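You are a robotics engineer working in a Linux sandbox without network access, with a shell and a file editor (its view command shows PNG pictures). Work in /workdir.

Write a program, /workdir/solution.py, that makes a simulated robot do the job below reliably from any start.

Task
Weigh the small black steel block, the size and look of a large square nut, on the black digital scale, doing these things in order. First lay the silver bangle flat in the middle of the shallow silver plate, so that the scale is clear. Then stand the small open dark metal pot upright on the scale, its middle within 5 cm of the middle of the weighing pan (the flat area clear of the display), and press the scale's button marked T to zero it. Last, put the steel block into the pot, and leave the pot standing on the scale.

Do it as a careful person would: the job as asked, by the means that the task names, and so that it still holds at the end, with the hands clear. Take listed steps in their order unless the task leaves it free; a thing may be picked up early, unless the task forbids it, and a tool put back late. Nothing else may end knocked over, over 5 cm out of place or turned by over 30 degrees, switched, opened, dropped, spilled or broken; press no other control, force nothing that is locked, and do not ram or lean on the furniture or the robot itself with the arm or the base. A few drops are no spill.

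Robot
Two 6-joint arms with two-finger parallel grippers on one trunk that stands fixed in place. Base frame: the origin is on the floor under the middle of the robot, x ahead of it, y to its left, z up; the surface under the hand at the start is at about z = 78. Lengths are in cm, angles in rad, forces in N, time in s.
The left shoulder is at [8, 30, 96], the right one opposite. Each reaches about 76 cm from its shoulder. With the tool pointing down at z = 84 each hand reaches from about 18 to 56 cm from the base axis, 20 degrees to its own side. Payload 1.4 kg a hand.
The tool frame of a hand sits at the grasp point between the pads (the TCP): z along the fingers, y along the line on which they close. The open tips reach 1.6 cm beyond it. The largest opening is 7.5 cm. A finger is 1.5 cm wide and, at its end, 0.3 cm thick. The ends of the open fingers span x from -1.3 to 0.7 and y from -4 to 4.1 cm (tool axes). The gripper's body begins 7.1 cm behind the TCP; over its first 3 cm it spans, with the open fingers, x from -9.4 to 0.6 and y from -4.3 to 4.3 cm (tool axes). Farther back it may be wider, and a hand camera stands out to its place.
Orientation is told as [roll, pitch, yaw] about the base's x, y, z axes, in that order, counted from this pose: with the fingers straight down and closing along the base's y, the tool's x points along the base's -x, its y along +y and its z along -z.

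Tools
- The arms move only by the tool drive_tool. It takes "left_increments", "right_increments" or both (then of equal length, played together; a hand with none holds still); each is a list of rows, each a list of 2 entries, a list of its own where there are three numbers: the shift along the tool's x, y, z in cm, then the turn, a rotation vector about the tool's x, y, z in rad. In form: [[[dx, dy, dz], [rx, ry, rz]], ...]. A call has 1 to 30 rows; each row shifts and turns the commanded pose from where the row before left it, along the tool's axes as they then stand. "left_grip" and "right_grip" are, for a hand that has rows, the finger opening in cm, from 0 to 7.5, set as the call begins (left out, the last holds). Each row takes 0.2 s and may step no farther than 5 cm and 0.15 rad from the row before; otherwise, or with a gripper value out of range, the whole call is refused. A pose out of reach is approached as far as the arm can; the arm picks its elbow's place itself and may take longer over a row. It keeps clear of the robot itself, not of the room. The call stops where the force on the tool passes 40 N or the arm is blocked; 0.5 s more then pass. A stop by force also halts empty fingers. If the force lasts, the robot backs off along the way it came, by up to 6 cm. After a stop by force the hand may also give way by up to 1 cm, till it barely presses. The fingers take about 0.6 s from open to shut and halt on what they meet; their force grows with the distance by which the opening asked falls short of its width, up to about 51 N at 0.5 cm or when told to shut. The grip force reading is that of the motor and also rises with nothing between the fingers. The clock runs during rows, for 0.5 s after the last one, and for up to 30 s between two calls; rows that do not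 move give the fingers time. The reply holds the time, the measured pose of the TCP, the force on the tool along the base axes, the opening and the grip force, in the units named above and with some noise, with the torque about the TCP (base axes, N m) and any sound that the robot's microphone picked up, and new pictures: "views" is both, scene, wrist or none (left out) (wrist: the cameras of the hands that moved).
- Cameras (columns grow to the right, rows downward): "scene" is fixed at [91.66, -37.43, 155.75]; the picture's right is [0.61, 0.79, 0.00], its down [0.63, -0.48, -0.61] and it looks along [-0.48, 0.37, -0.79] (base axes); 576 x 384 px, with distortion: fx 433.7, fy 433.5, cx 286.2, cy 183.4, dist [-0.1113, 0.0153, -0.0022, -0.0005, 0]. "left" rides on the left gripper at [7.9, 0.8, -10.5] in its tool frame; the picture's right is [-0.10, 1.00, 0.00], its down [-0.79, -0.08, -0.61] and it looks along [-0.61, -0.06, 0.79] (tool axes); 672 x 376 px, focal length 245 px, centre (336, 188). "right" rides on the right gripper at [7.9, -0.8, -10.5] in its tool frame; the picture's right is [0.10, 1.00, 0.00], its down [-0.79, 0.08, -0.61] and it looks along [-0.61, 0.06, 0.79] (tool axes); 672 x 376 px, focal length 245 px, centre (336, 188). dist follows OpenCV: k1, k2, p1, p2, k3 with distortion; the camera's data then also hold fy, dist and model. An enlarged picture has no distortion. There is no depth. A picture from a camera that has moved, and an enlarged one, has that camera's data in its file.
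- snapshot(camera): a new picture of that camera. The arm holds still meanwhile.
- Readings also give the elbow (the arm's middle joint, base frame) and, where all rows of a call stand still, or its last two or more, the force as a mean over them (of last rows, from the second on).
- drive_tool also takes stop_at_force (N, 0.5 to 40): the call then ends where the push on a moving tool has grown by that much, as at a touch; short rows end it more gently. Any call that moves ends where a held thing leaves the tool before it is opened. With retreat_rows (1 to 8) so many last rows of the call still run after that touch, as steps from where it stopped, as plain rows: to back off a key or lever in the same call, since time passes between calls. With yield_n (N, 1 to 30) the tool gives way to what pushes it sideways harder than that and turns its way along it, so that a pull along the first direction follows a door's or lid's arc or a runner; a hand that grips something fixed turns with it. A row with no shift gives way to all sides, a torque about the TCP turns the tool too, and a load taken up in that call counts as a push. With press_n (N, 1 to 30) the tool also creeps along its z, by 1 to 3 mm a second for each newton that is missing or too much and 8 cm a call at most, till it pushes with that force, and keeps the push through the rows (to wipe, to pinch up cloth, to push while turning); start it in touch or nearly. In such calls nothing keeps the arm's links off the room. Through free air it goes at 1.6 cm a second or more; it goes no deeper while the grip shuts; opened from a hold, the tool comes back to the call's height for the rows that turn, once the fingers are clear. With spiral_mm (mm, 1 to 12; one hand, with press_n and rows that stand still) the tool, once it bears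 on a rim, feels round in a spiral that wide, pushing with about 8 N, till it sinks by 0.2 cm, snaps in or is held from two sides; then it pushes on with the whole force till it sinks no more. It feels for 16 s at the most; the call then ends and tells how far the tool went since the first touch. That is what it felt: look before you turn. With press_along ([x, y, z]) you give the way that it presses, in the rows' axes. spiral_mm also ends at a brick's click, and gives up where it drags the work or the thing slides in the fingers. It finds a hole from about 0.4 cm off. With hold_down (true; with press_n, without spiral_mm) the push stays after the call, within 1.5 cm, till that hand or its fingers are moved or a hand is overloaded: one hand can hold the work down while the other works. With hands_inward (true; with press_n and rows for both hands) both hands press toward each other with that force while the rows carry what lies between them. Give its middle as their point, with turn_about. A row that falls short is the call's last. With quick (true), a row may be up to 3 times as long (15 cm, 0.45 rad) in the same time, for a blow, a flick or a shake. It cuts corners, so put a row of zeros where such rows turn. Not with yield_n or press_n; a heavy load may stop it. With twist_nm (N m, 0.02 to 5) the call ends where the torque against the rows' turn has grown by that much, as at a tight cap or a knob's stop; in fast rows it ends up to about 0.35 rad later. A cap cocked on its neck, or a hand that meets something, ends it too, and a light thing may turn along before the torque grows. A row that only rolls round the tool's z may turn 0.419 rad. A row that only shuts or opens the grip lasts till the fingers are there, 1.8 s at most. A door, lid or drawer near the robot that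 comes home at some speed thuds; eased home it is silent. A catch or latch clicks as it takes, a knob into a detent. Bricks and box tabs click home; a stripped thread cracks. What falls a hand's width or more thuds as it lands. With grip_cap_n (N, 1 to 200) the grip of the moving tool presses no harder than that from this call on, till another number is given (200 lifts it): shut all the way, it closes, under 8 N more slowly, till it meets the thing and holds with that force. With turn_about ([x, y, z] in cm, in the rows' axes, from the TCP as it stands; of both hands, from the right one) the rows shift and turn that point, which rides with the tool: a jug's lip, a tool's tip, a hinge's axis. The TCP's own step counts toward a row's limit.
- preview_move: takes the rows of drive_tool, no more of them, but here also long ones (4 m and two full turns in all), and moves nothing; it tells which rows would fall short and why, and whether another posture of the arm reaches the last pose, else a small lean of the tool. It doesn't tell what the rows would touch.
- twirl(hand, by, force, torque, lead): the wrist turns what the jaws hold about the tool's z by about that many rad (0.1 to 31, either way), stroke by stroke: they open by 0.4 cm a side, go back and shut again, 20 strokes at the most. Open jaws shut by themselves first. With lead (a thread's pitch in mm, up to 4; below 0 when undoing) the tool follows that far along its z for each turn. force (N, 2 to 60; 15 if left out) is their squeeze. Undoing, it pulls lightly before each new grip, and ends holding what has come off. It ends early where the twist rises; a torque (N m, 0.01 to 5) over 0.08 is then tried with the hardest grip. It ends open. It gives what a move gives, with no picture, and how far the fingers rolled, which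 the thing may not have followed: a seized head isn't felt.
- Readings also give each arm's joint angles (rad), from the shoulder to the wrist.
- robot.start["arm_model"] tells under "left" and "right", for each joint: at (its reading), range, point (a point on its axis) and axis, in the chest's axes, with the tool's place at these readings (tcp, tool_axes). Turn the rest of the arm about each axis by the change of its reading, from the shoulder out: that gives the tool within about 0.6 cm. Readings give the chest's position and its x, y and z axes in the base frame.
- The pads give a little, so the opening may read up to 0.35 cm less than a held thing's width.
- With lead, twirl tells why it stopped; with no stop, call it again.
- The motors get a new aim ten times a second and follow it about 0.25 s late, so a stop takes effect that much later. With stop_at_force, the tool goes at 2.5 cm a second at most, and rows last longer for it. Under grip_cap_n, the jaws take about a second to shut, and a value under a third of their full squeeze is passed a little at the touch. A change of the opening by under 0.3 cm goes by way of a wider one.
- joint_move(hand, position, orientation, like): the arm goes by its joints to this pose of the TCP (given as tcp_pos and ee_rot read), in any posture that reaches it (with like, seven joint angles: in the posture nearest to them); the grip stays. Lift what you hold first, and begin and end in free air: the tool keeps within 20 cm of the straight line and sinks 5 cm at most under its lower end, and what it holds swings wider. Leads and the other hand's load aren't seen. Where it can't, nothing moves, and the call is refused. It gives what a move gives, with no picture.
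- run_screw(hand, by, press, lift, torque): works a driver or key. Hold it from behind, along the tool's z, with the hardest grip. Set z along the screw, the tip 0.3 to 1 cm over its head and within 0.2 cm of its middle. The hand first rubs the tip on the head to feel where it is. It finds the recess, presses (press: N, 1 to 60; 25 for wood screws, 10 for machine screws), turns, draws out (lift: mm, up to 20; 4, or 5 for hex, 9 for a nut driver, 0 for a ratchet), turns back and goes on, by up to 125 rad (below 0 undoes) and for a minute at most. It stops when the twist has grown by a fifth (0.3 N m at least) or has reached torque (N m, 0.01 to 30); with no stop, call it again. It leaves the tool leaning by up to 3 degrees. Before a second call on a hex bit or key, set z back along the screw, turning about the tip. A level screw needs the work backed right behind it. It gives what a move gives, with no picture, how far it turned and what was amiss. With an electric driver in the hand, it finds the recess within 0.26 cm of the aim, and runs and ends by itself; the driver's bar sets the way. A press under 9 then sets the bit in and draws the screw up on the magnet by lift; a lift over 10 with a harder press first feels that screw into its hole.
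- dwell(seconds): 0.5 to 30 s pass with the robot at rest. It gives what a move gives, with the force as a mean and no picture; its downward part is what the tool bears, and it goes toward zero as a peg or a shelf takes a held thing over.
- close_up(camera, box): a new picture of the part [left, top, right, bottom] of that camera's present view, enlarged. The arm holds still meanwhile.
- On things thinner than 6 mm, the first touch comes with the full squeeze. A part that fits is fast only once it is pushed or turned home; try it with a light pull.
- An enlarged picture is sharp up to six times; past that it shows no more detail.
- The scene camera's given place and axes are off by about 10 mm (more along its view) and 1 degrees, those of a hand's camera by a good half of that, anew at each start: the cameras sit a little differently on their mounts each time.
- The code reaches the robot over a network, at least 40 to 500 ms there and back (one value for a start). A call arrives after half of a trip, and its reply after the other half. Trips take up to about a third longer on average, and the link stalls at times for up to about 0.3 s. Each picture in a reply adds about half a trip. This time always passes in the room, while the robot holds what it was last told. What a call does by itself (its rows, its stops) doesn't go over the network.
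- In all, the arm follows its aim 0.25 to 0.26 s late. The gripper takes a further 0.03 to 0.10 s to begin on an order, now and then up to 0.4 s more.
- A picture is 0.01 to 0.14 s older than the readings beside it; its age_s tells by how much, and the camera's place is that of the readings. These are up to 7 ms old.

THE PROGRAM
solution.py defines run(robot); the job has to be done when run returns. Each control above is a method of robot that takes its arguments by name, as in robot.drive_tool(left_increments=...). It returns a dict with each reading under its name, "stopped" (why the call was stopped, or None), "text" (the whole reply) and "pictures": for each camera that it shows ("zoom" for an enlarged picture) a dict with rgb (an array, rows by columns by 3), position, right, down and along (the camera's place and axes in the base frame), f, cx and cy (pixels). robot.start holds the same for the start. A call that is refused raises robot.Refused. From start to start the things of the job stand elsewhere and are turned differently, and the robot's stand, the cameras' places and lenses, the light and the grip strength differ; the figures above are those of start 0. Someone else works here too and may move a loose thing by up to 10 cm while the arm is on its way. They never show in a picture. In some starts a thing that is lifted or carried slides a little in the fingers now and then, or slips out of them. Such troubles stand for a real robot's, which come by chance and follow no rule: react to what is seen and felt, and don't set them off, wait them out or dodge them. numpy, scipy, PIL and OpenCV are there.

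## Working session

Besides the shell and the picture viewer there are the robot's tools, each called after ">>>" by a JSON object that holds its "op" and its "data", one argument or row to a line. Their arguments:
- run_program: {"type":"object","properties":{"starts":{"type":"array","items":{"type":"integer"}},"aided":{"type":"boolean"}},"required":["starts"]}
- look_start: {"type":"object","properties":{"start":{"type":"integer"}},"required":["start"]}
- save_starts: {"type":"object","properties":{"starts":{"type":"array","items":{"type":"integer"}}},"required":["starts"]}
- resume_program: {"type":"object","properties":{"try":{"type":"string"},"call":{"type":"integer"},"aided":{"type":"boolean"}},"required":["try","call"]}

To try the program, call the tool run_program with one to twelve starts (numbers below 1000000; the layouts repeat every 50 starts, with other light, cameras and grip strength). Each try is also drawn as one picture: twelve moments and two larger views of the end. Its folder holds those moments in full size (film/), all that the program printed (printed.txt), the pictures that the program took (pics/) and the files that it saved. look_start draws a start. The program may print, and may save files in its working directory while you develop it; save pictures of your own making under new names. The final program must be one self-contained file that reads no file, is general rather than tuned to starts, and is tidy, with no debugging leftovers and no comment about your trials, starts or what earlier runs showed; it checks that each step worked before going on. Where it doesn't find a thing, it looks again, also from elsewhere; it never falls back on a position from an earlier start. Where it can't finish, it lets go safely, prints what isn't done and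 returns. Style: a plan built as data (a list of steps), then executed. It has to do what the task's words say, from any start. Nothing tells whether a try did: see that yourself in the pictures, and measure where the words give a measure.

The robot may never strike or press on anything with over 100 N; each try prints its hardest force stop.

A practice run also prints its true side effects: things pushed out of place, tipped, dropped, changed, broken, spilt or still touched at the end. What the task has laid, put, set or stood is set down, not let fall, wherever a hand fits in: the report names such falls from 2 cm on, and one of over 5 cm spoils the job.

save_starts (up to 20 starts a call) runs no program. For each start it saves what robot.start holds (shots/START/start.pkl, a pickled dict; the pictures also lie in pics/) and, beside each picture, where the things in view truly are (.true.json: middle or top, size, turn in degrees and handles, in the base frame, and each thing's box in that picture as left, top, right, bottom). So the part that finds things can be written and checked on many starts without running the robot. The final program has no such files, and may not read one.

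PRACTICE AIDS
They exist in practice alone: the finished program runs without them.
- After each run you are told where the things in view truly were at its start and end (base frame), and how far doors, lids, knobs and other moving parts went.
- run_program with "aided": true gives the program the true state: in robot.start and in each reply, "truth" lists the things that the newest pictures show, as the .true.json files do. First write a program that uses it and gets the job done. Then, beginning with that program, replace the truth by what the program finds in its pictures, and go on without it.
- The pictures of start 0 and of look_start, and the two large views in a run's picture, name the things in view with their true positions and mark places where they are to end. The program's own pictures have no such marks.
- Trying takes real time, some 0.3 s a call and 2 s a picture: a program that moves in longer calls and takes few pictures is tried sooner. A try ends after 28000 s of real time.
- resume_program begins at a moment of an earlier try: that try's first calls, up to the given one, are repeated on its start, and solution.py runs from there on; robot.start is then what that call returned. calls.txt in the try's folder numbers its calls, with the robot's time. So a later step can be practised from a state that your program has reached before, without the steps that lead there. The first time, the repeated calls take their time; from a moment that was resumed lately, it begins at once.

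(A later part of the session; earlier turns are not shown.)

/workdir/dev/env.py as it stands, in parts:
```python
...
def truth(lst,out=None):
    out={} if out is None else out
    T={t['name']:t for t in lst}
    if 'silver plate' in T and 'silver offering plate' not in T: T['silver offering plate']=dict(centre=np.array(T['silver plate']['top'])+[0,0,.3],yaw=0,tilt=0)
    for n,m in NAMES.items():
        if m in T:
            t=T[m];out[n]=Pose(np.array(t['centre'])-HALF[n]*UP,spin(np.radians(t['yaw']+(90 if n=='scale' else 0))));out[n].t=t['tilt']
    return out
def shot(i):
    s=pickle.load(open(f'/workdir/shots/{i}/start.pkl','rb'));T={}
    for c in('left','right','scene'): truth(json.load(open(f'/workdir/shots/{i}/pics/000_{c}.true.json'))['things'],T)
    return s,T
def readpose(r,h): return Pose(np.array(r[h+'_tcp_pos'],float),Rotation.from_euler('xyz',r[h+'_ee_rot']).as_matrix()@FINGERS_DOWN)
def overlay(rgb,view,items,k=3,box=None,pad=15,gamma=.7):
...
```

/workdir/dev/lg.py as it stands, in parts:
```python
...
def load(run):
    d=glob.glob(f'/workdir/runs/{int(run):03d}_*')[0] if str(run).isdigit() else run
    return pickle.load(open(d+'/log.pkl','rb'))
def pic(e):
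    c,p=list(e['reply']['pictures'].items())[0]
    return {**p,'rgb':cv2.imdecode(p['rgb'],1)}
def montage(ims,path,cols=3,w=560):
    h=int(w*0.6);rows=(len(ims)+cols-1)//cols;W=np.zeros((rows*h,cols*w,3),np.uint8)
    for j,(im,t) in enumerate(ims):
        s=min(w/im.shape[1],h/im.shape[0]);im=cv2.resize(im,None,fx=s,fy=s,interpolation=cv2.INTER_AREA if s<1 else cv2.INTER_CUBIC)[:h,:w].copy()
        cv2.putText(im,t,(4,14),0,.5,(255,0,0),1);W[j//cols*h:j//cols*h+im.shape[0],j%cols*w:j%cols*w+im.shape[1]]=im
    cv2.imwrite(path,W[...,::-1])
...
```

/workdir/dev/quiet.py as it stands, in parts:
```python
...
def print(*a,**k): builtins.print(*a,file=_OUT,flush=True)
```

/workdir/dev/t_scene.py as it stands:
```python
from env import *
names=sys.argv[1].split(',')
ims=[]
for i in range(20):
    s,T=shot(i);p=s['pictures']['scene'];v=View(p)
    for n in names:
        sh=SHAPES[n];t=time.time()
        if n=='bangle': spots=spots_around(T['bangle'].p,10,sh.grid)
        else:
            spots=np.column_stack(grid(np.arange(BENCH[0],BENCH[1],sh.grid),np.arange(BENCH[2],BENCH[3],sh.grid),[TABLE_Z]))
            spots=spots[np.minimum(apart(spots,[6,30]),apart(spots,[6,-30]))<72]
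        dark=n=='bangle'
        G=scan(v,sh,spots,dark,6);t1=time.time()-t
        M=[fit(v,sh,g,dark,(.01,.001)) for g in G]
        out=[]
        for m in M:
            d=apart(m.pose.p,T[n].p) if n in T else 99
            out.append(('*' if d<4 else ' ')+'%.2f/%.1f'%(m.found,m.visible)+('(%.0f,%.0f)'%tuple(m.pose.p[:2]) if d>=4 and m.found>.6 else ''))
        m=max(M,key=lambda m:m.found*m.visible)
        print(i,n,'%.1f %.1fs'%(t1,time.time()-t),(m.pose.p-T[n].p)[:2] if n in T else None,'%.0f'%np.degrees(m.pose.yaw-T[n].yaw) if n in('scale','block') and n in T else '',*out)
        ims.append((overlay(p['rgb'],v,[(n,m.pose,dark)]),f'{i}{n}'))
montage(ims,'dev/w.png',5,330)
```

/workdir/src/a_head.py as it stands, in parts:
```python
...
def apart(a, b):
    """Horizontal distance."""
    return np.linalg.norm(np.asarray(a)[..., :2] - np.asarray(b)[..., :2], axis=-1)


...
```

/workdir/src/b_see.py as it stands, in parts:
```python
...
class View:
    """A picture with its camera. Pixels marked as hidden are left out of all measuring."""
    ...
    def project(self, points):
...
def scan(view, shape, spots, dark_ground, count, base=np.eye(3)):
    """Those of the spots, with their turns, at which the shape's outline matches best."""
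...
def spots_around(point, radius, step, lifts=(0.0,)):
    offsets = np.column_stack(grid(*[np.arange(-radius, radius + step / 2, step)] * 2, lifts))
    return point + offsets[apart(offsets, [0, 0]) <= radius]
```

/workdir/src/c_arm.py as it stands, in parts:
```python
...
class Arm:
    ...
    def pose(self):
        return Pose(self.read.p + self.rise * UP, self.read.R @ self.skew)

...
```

View /workdir/dev/w1.png

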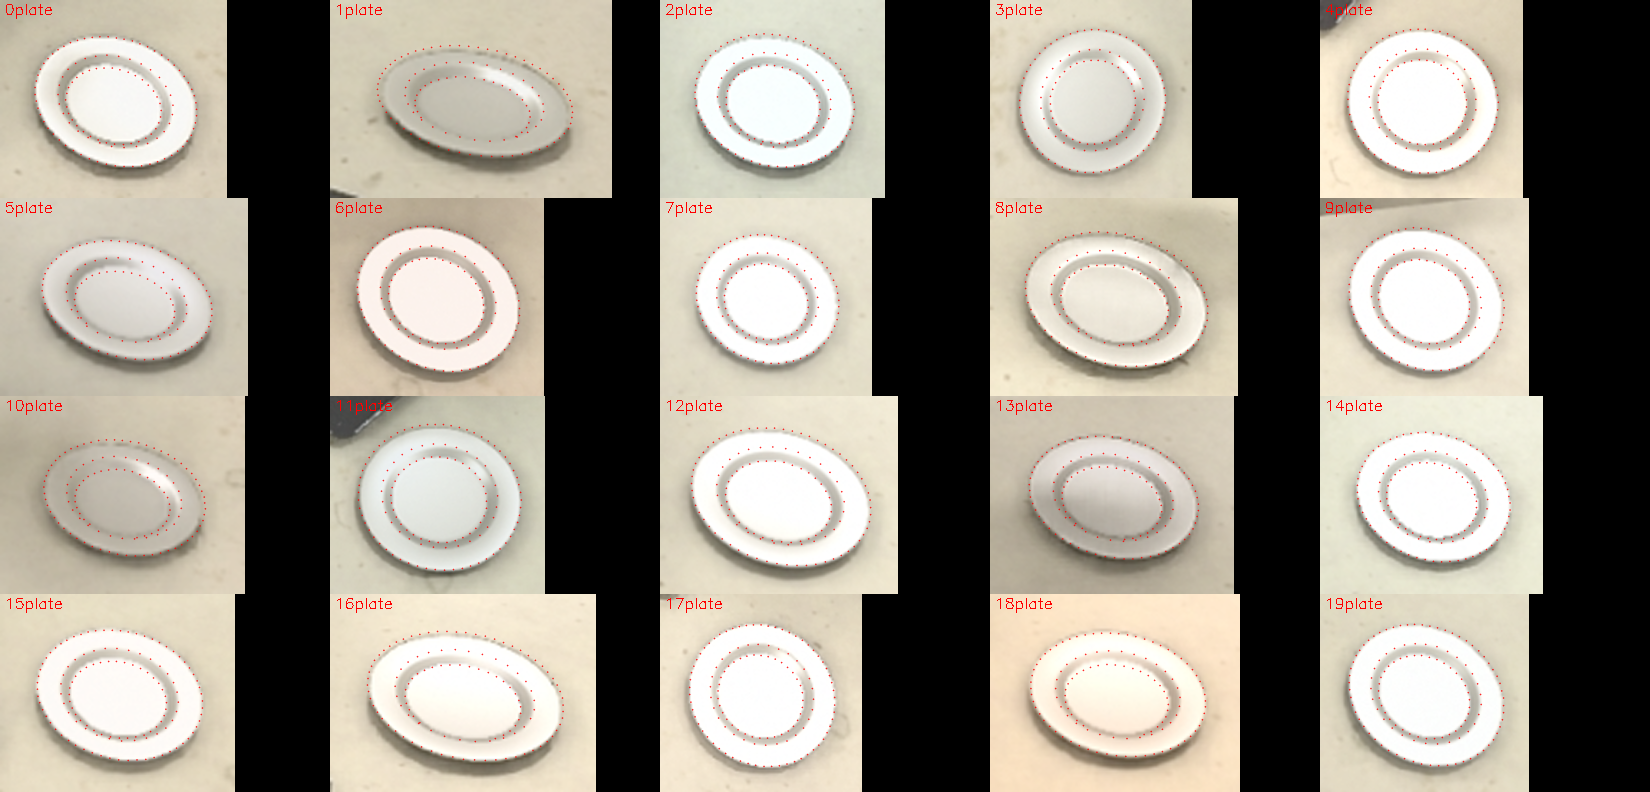

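View /workdir/dev/w.png

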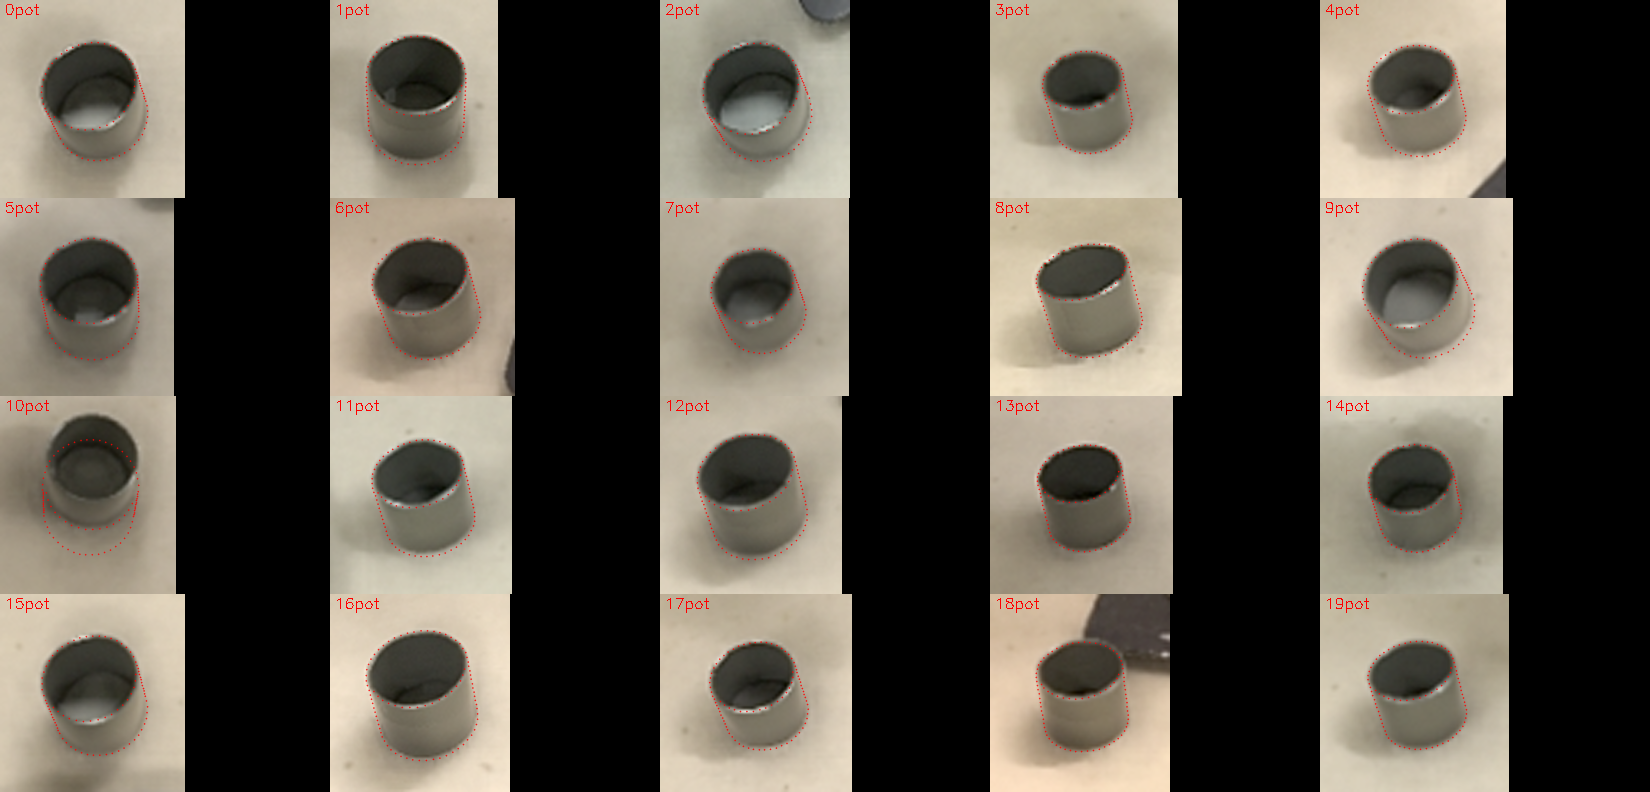

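```bash
cd /workdir && python3 dev/t_scene.py bangle | cut -c1-110 && python3 dev/t_scene.py block
```

```text
0 bangle 0.1 0.1s [-2.41 -1.08]  *0.94/1.0  0.37/1.0  0.38/1.0  0.33/1.0  0.26/1.0  0.38/1.0
1 bangle 0.0 0.1s [-0.98 -2.34]  *0.78/1.0  0.50/1.0 *0.39/1.0 *0.30/1.0  0.27/1.0 *0.28/1.0
2 bangle 0.0 0.1s [-0.4  -1.57]  *0.83/1.0  0.35/1.0  0.48/1.0  0.30/1.0  0.36/1.0  0.38/1.0
3 bangle 0.0 0.1s [ 0.34 -0.81]  *0.98/1.0 *0.98/1.0  0.32/1.0  0.27/1.0  0.23/1.0  0.25/1.0
4 bangle 0.0 0.1s [0.67 1.02]  *0.91/1.0  0.37/1.0  0.36/1.0  0.25/1.0  0.34/1.0  0.26/1.0
5 bangle 0.0 0.1s [-1.34 -0.1 ]  *0.98/1.0 *0.98/1.0  0.42/1.0 *0.98/1.0  0.32/1.0  0.33/1.0
6 bangle 0.1 0.1s [1.63 0.93]  *0.86/1.0  0.37/1.0  0.40/1.0  0.20/1.0  0.32/1.0  0.37/1.0
7 bangle 0.0 0.1s [-0.93 -2.78]  *0.95/1.0  0.33/1.0  0.32/1.0  0.40/1.0  0.40/1.0  0.34/1.0
8 bangle 0.0 0.1s [-0.63 -0.28]  *0.92/1.0 *0.92/1.0  0.36/1.0  0.27/1.0  0.37/1.0  0.42/1.0
9 bangle 0.1 0.1s [-2.17  0.92]  *0.77/1.0 *0.28/1.0  0.30/1.0 *0.34/1.0  0.22/1.0 *0.34/1.0
10 bangle 0.0 0.1s [-1.06 -0.68]  *0.89/1.0  0.36/1.0  0.22/1.0  0.25/1.0 *0.31/1.0  0.21/1.0
11 bangle 0.0 0.1s [ 0.13 -0.47]  *0.87/1.0  0.23/1.0  0.25/1.0  0.33/1.0  0.22/1.0  0.20/1.0
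12 bangle 0.0 0.1s [ 0.62 -0.48]  *0.88/1.0 *0.88/1.0  0.42/1.0  0.32/1.0  0.21/1.0  0.31/1.0
13 bangle 0.0 0.1s [-0.19 -0.06]  *0.96/1.0  0.43/1.0  0.43/1.0 *0.96/1.0 *0.96/1.0  0.32/1.0
14 bangle 0.0 0.1s [1.95 2.47]  *0.96/1.0  0.38/1.0  0.37/1.0  0.41/1.0  0.33/1.0  0.48/1.0
15 bangle 0.0 0.1s [-1.41 -1.07]  *0.98/1.0 *0.98/1.0  0.33/1.0  0.32/1.0  0.34/1.0  0.39/1.0
16 bangle 0.1 0.1s [-0.07 -0.15]  *0.69/1.0  0.23/1.0  0.38/1.0  0.36/1.0  0.23/1.0  0.30/1.0
17 bangle 0.0 0.1s [-0.96  1.11]  *0.97/1.0  0.40/1.0  0.35/1.0  0.39/1.0  0.36/1.0  0.39/1.0
18 bangle 0.0 0.1s [-2.16  0.32]  *1.00/1.0 *1.00/1.0 *1.00/1.0 *0.41/1.0  0.49/1.0 *0.43/1.0
19 bangle 0.0 0.1s [-1.38  1.16]  *0.97/1.0 *0.97/1.0  0.41/1.0 *0.97/1.0  0.33/1.0  0.22/1.0
0 block 2.6 2.7s [-2.73 -1.21] 3 *0.98/1.0  0.78/1.0(57,-29)  0.76/1.0(55,-33)  0.58/1.0  0.75/1.0(34,-15)  0.73/1.0(59,-33)
1 block 2.7 2.7s [-0.74 -3.87] 174  0.82/1.0(16,48) *0.98/1.0  0.70/1.0(22,34)  0.79/1.0(16,48)  0.72/1.0(16,48)  0.68/1.0(46,3)
2 block 4.3 4.3s [-0.13 -2.1 ] 176  0.74/1.0(76,33) *0.97/1.0  0.87/1.0(48,-23)  0.57/1.0  0.51/1.0  0.65/1.0(75,31)
3 block 2.7 2.7s [ 0.37 -0.75] 181 *0.97/1.0  0.96/1.0(14,38)  0.78/1.0(17,-2)  0.63/1.0(37,-17)  0.82/1.0(57,-21)  0.88/1.0(77,-31)
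4 block 2.6 2.6s [1.62 1.18] 177 *0.88/1.0  0.81/1.0(51,-27)  0.59/1.0  0.63/1.0(39,-16)  0.59/1.0  0.70/1.0(58,-9)
5 block 2.7 2.7s [-1.64 -0.11] 185  0.81/1.0(38,5)  0.77/1.0(69,38)  0.91/1.0(37,6)  0.67/1.0(69,39) *0.97/1.0  0.68/1.0(41,-15)
6 block 2.8 2.9s [2.46 1.27] 84  0.72/1.0(24,-2)  0.69/1.0(54,-21) *0.88/1.0  0.65/1.0(24,8)  0.60/1.0(12,46)  0.72/1.0(54,-20)
7 block 3.5 3.6s [-0.68 -3.07] -3 *0.97/1.0  0.70/1.0(42,-15)  0.76/1.0(28,-5)  0.83/1.0(13,20)  0.72/1.0(41,-17)  0.71/1.0(41,-19)
8 block 2.4 2.5s [-0.03 -0.21] 177 *0.98/1.0  0.81/1.0(76,-41)  0.60/1.0  0.63/1.0(22,-5)  0.82/1.0(18,7)  0.54/1.0
9 block 2.5 2.6s [  5.48 -35.45] -10  0.66/1.0(50,-26)  0.50/1.0  0.56/1.0  0.52/1.0  0.61/1.0(50,-26)  0.59/1.0
10 block 2.8 2.9s [-0.89 -2.22] 266  0.81/1.0(18,5)  0.81/1.0(27,12)  0.75/1.0(23,35)  0.84/1.0(25,31) *0.90/1.0  0.80/1.0(25,31)
11 block 2.6 2.7s [ 0.2  -0.81] 2 *0.87/1.0  0.61/1.0(22,3)  0.73/1.0(58,24)  0.61/1.0(43,6)  0.65/1.0(68,-18)  0.57/1.0
12 block 2.5 2.5s [ 1.3  -0.72] -3 *0.95/1.0  0.71/1.0(18,7)  0.71/1.0(54,-15)  0.70/1.0(19,-5)  0.54/1.0  0.73/1.0(25,-8)
13 block 2.7 2.8s [ -3.45 -17.9 ] 99  0.73/1.0(19,-6)  0.71/1.0(69,48)  0.80/1.0(23,-12) *0.88/1.0  0.62/1.0(20,-3)  0.89/1.0(23,-9)
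14 block 2.5 2.6s [2.33 2.44] 92 *0.90/1.0  0.64/1.0(43,-18)  0.88/1.0(32,-2)  0.57/1.0  0.70/1.0(43,-19)  0.68/1.0(21,-3)
15 block 2.9 3.0s [-1.45 -1.1 ] 2 *0.99/1.0  0.67/1.0(20,-10)  0.91/1.0(35,-5)  0.74/1.0(35,-8)  0.76/1.0(66,-18)  0.69/1.0(20,1)
16 block 2.7 2.8s [ 0.54 -0.51] -96 *0.93/1.0  0.81/1.0(19,3)  0.63/1.0(19,3)  0.69/1.0(46,-12)  0.53/1.0  0.80/1.0(23,2)
17 block 2.9 3.0s [-1.24  1.23] 2 *0.99/1.0  0.68/1.0(18,-4)  0.66/1.0(54,-38)  0.61/1.0(20,-4)  0.83/1.0(67,21)  0.73/1.0(36,-15)
18 block 2.8 2.9s [-1.13  0.74] 178 *0.99/1.0  0.63/1.0(61,-7)  0.88/1.0(70,42)  0.76/1.0(25,11)  0.62/1.0(39,1)  0.59/1.0
19 block 3.1 3.1s [-0.16  1.87] -177 *0.96/1.0  0.88/1.0(75,-42)  0.81/1.0(21,2)  0.83/1.0(72,-58)  0.75/1.0(76,-42)  0.70/1.0(40,-6)
```

View /workdir/dev/w.png

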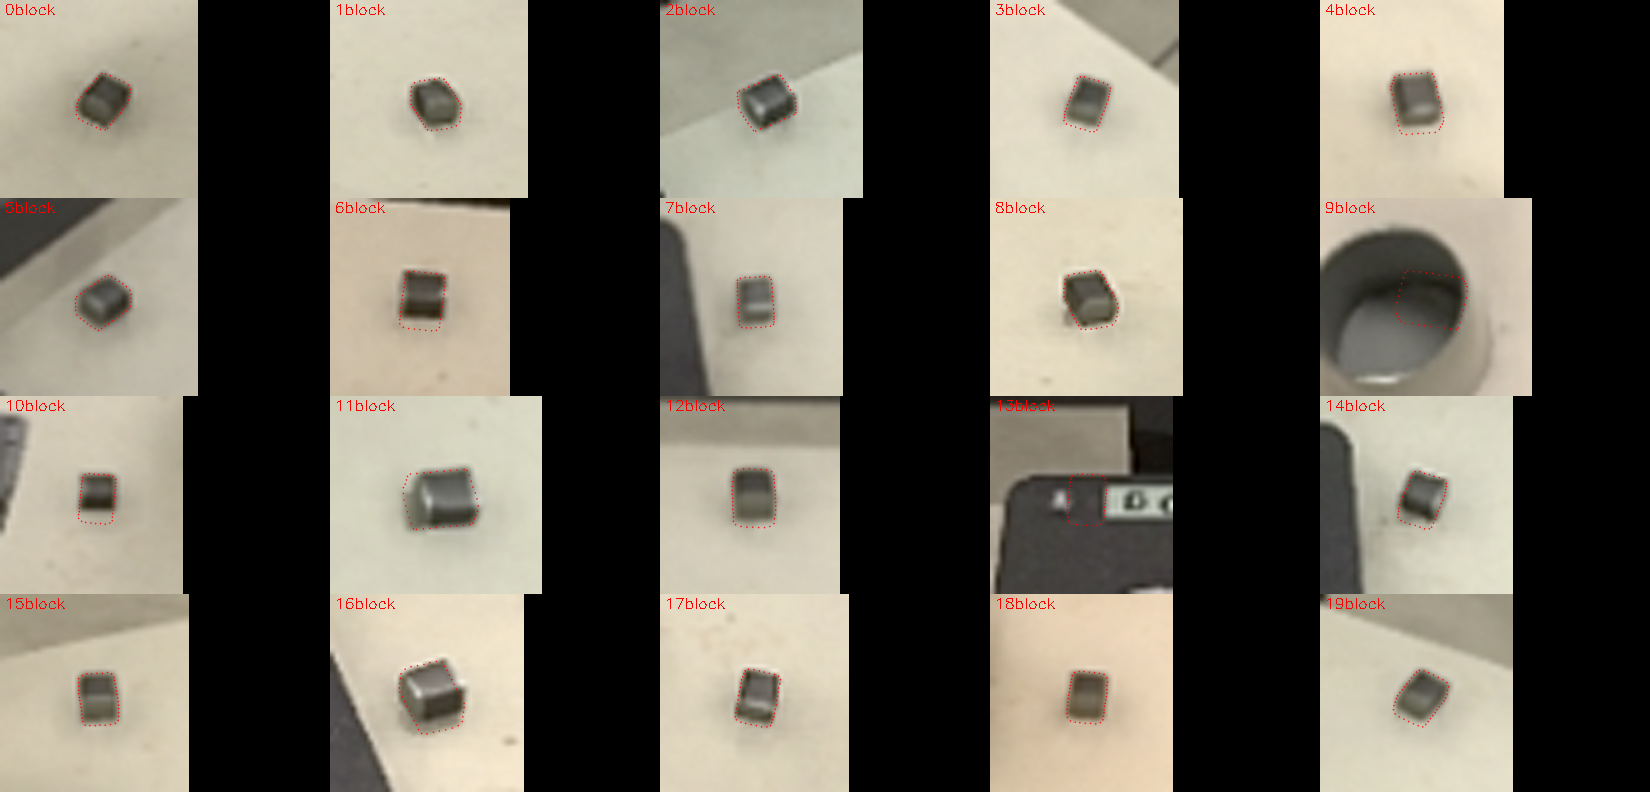

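```bash
cd /workdir && cat > dev/t.py <<'E'
from env import *
ims=[]
for i in (9,13):
    s,T=shot(i);p=s['pictures']['scene'];v=View(p)
    ims.append((p['rgb'],str(i)))
    u=v.project(T['block'].p).astype(int);print(T['block'].p,u)
    ims.append((p['rgb'][max(u[1]-24,0):u[1]+24,u[0]-40:u[0]+40],str(i)))
montage(ims,'dev/w.png',2,600)
E
python3 dev/t.py
```

```text
[44.2  9.4 78. ] [351 220]
[26.8  8.6 78. ] [320 229]
```

View /workdir/dev/w.png

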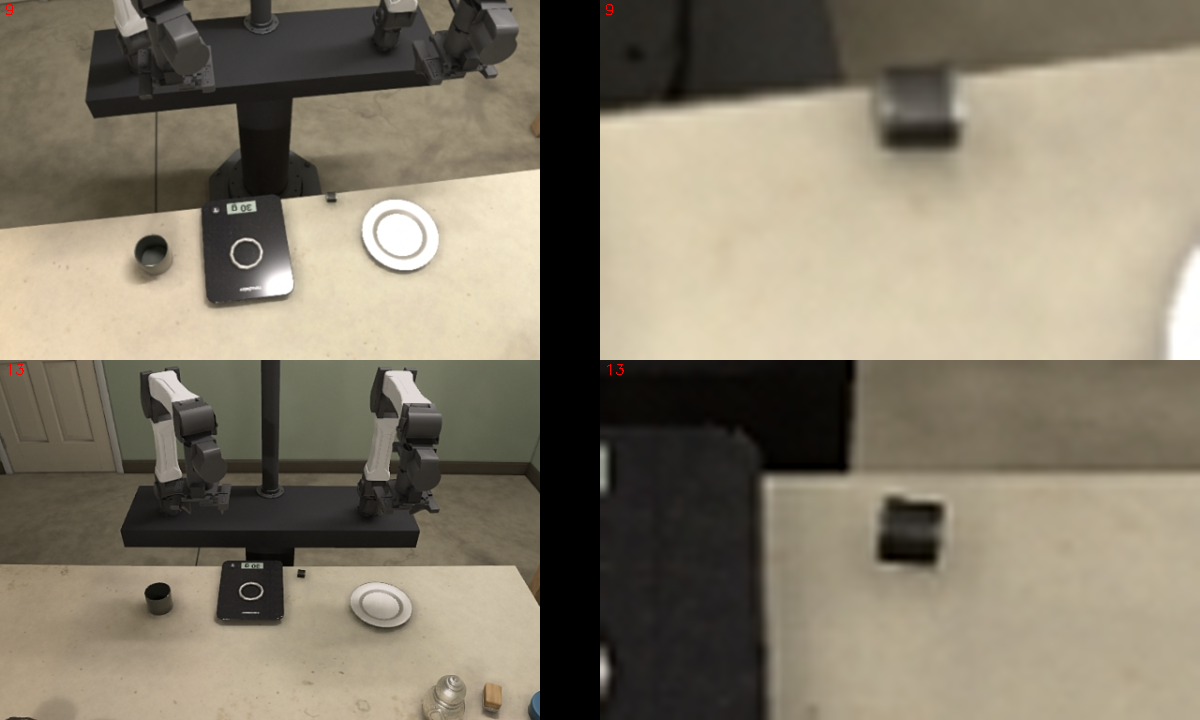

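```bash
cd /workdir && cat > dev/t.py <<'E'
from env import *
ims=[]
for r in ['004_start0']+['005_start%d'%k for k in (1,2,3,5,9,11)]:
    L=load('runs/'+r)
    for e in L:
        if e['tag']=='block_low' and e['reply']['pictures']:
            p=pic(e);v=View(p);T=truth(e['reply']['truth'])
            if 'block' not in T: continue
            G=scan(v,SHAPES['block'],spots_around(T['block'].p,4,.2),False,3)
            m=max((fit(v,SHAPES['block'],g,False,(.5,.001)) for g in G),key=lambda m:m.found)
            print(r,m.found,m.lift,np.degrees(m.pose.yaw-T['block'].yaw)%180)
            ims.append((overlay(p['rgb'],v,[('block',m.apparent,False)],pad=12,gamma=.55),r))
montage(ims,'dev/w.png',4,420)
E
python3 dev/t.py
```

```text
004_start0 0.5298147453426993 -0.03361308527933624 19.019060598097695
005_start1 0.8704682469375804 0.2876910959133834 178.156435204199
005_start2 0.7056375108212567 -0.08780975210013724 175.87317165052707
005_start3 0.8852066657922278 0.2389981072961362 3.568522882564821
005_start5 0.669149058571298 -0.10678724336763473 75.56850443036382
005_start9 0.9170913517763215 -0.4255552282477485 0.8046627734580634
005_start11 0.8755901848615857 -0.09931171039481548 5.352221141654757
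```

View /workdir/dev/w.png

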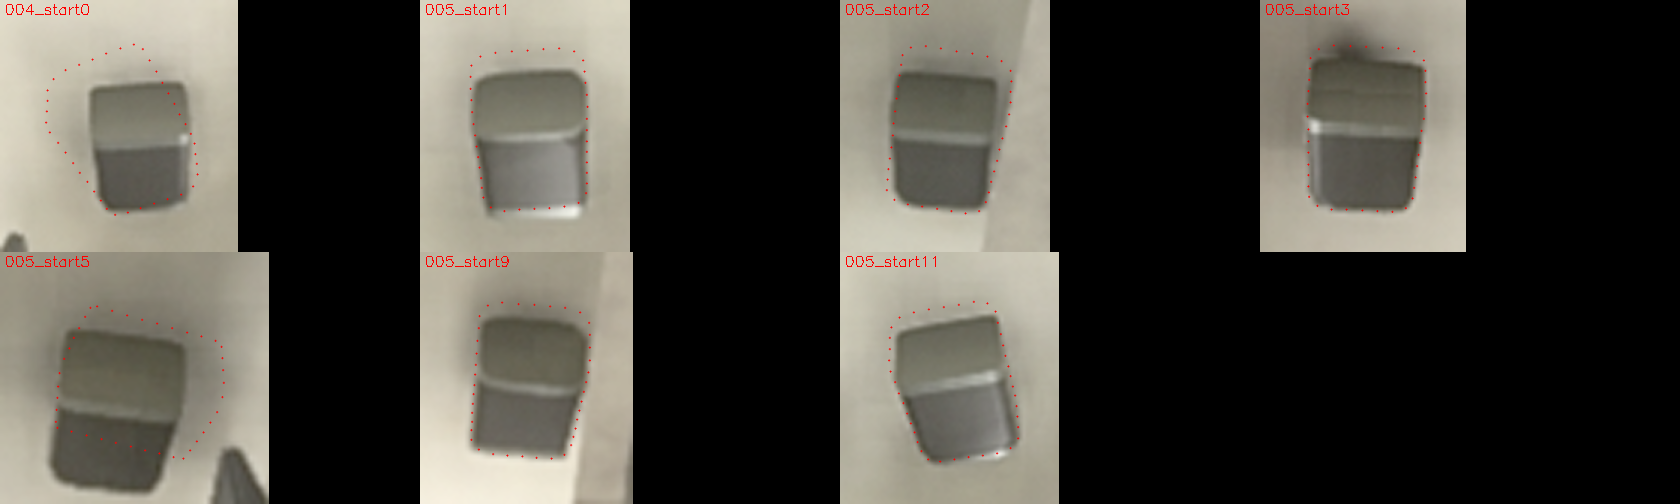

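```bash
cd /workdir && cat > dev/t.py <<'E'
from env import *
for r in ['005_start%d'%k for k in (3,11,2)]:
    L=load('runs/'+r);row=[];prev={}
    for i,e in enumerate(L):
        hs=[h for h in('left','right') if h+'_increments' in e['args']]
        if not hs: continue
        h=hs[0];P=readpose(e['reply'],h);rows=e['args'][h+'_increments']
        d=P.R@np.sum([x[0] for x in rows],0)
        if h in prev and abs(d[2]+.3)<.02:
            if not row: row.append(f"{r} {i} {e['tag']} r={apart(P.p,[6,30 if h=='left' else -30]):.0f} z0={prev[h][2]:.1f}:");p0=prev[h]
            row.append('%.2f'%(prev[h][2]-P.p[2]));last=P.p;F=e['reply'][h+'_force']
        elif row: print(*row,'xy',(last-p0)[:2],'F',F);row=[]
        prev[h]=P.p
E
python3 dev/t.py
```

```text
005_start3 12 bangle_low r=64 z0=82.1: 0.33 0.01 -0.02 xy [ 0.06 -0.06] F [-2.6, 0.9, 2.6]
005_start3 23 bangle_over r=66 z0=81.2: 0.09 0.25 0.27 0.28 0.04 xy [0.17 0.  ] F [-2.0, 0.4, 1.1]
005_start3 53 pot_over r=44 z0=84.5: 0.15 0.23 0.26 0.27 0.25 0.07 0.02 0.01 xy [0.17 0.08] F [1.2, -0.4, 3.8]
005_start3 74 button_low r=33 z0=83.0: 0.30 0.34 0.36 0.21 0.26 0.09 0.11 0.02 xy [0.03 0.02] F [-0.1, -1.1, 6.3]
005_start3 102 block_over2 r=43 z0=85.0: 0.13 0.21 0.36 0.32 0.27 0.24 0.15 0.22 0.05 xy [0.45 0.03] F [-0.4, -0.3, 3.6]
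005_start11 16 bangle_low r=56 z0=82.3: 0.02 0.03 xy [0.01 0.  ] F [8.4, -5.3, 6.4]
005_start11 28 bangle_over r=56 z0=81.2: 0.03 0.03 xy [ 0.01 -0.02] F [6.2, -3.0, 4.8]
005_start11 54 pot_over r=57 z0=84.8: 0.33 0.33 0.41 0.10 -0.04 0.02 0.04 0.00 xy [0.51 0.27] F [1.0, 0.1, 2.8]
005_start11 75 button_low r=46 z0=82.3: 0.22 0.03 0.31 0.02 xy [0.04 0.01] F [-0.5, 0.5, 2.2]
005_start11 97 block_over2 r=56 z0=85.4: 0.41 0.37 0.18 0.18 0.14 0.12 0.09 xy [ 0.26 -0.4 ] F [5.2, -3.2, 3.4]
005_start2 12 bangle_low r=48 z0=82.6: 0.26 0.28 0.27 0.01 xy [ 0.05 -0.06] F [1.9, -2.3, 3.4]
005_start2 26 bangle_over r=39 z0=80.8: 0.10 0.11 0.32 0.17 0.01 xy [0.12 0.04] F [-1.2, -2.2, 3.4]
005_start2 70 pot_over r=42 z0=85.2: 0.23 0.38 0.31 0.06 0.05 0.03 xy [0.18 0.17] F [1.0, 1.1, 3.1]
005_start2 89 button_low r=45 z0=83.0: 0.33 0.26 0.24 0.22 0.10 0.02 xy [ 0.06 -0.06] F [3.2, -5.6, 5.1]
005_start2 115 block_over2 r=42 z0=85.1: 0.16 0.30 0.27 0.30 0.07 xy [ 0.04 -0.11] F [-0.7, 0.1, 2.3]
```

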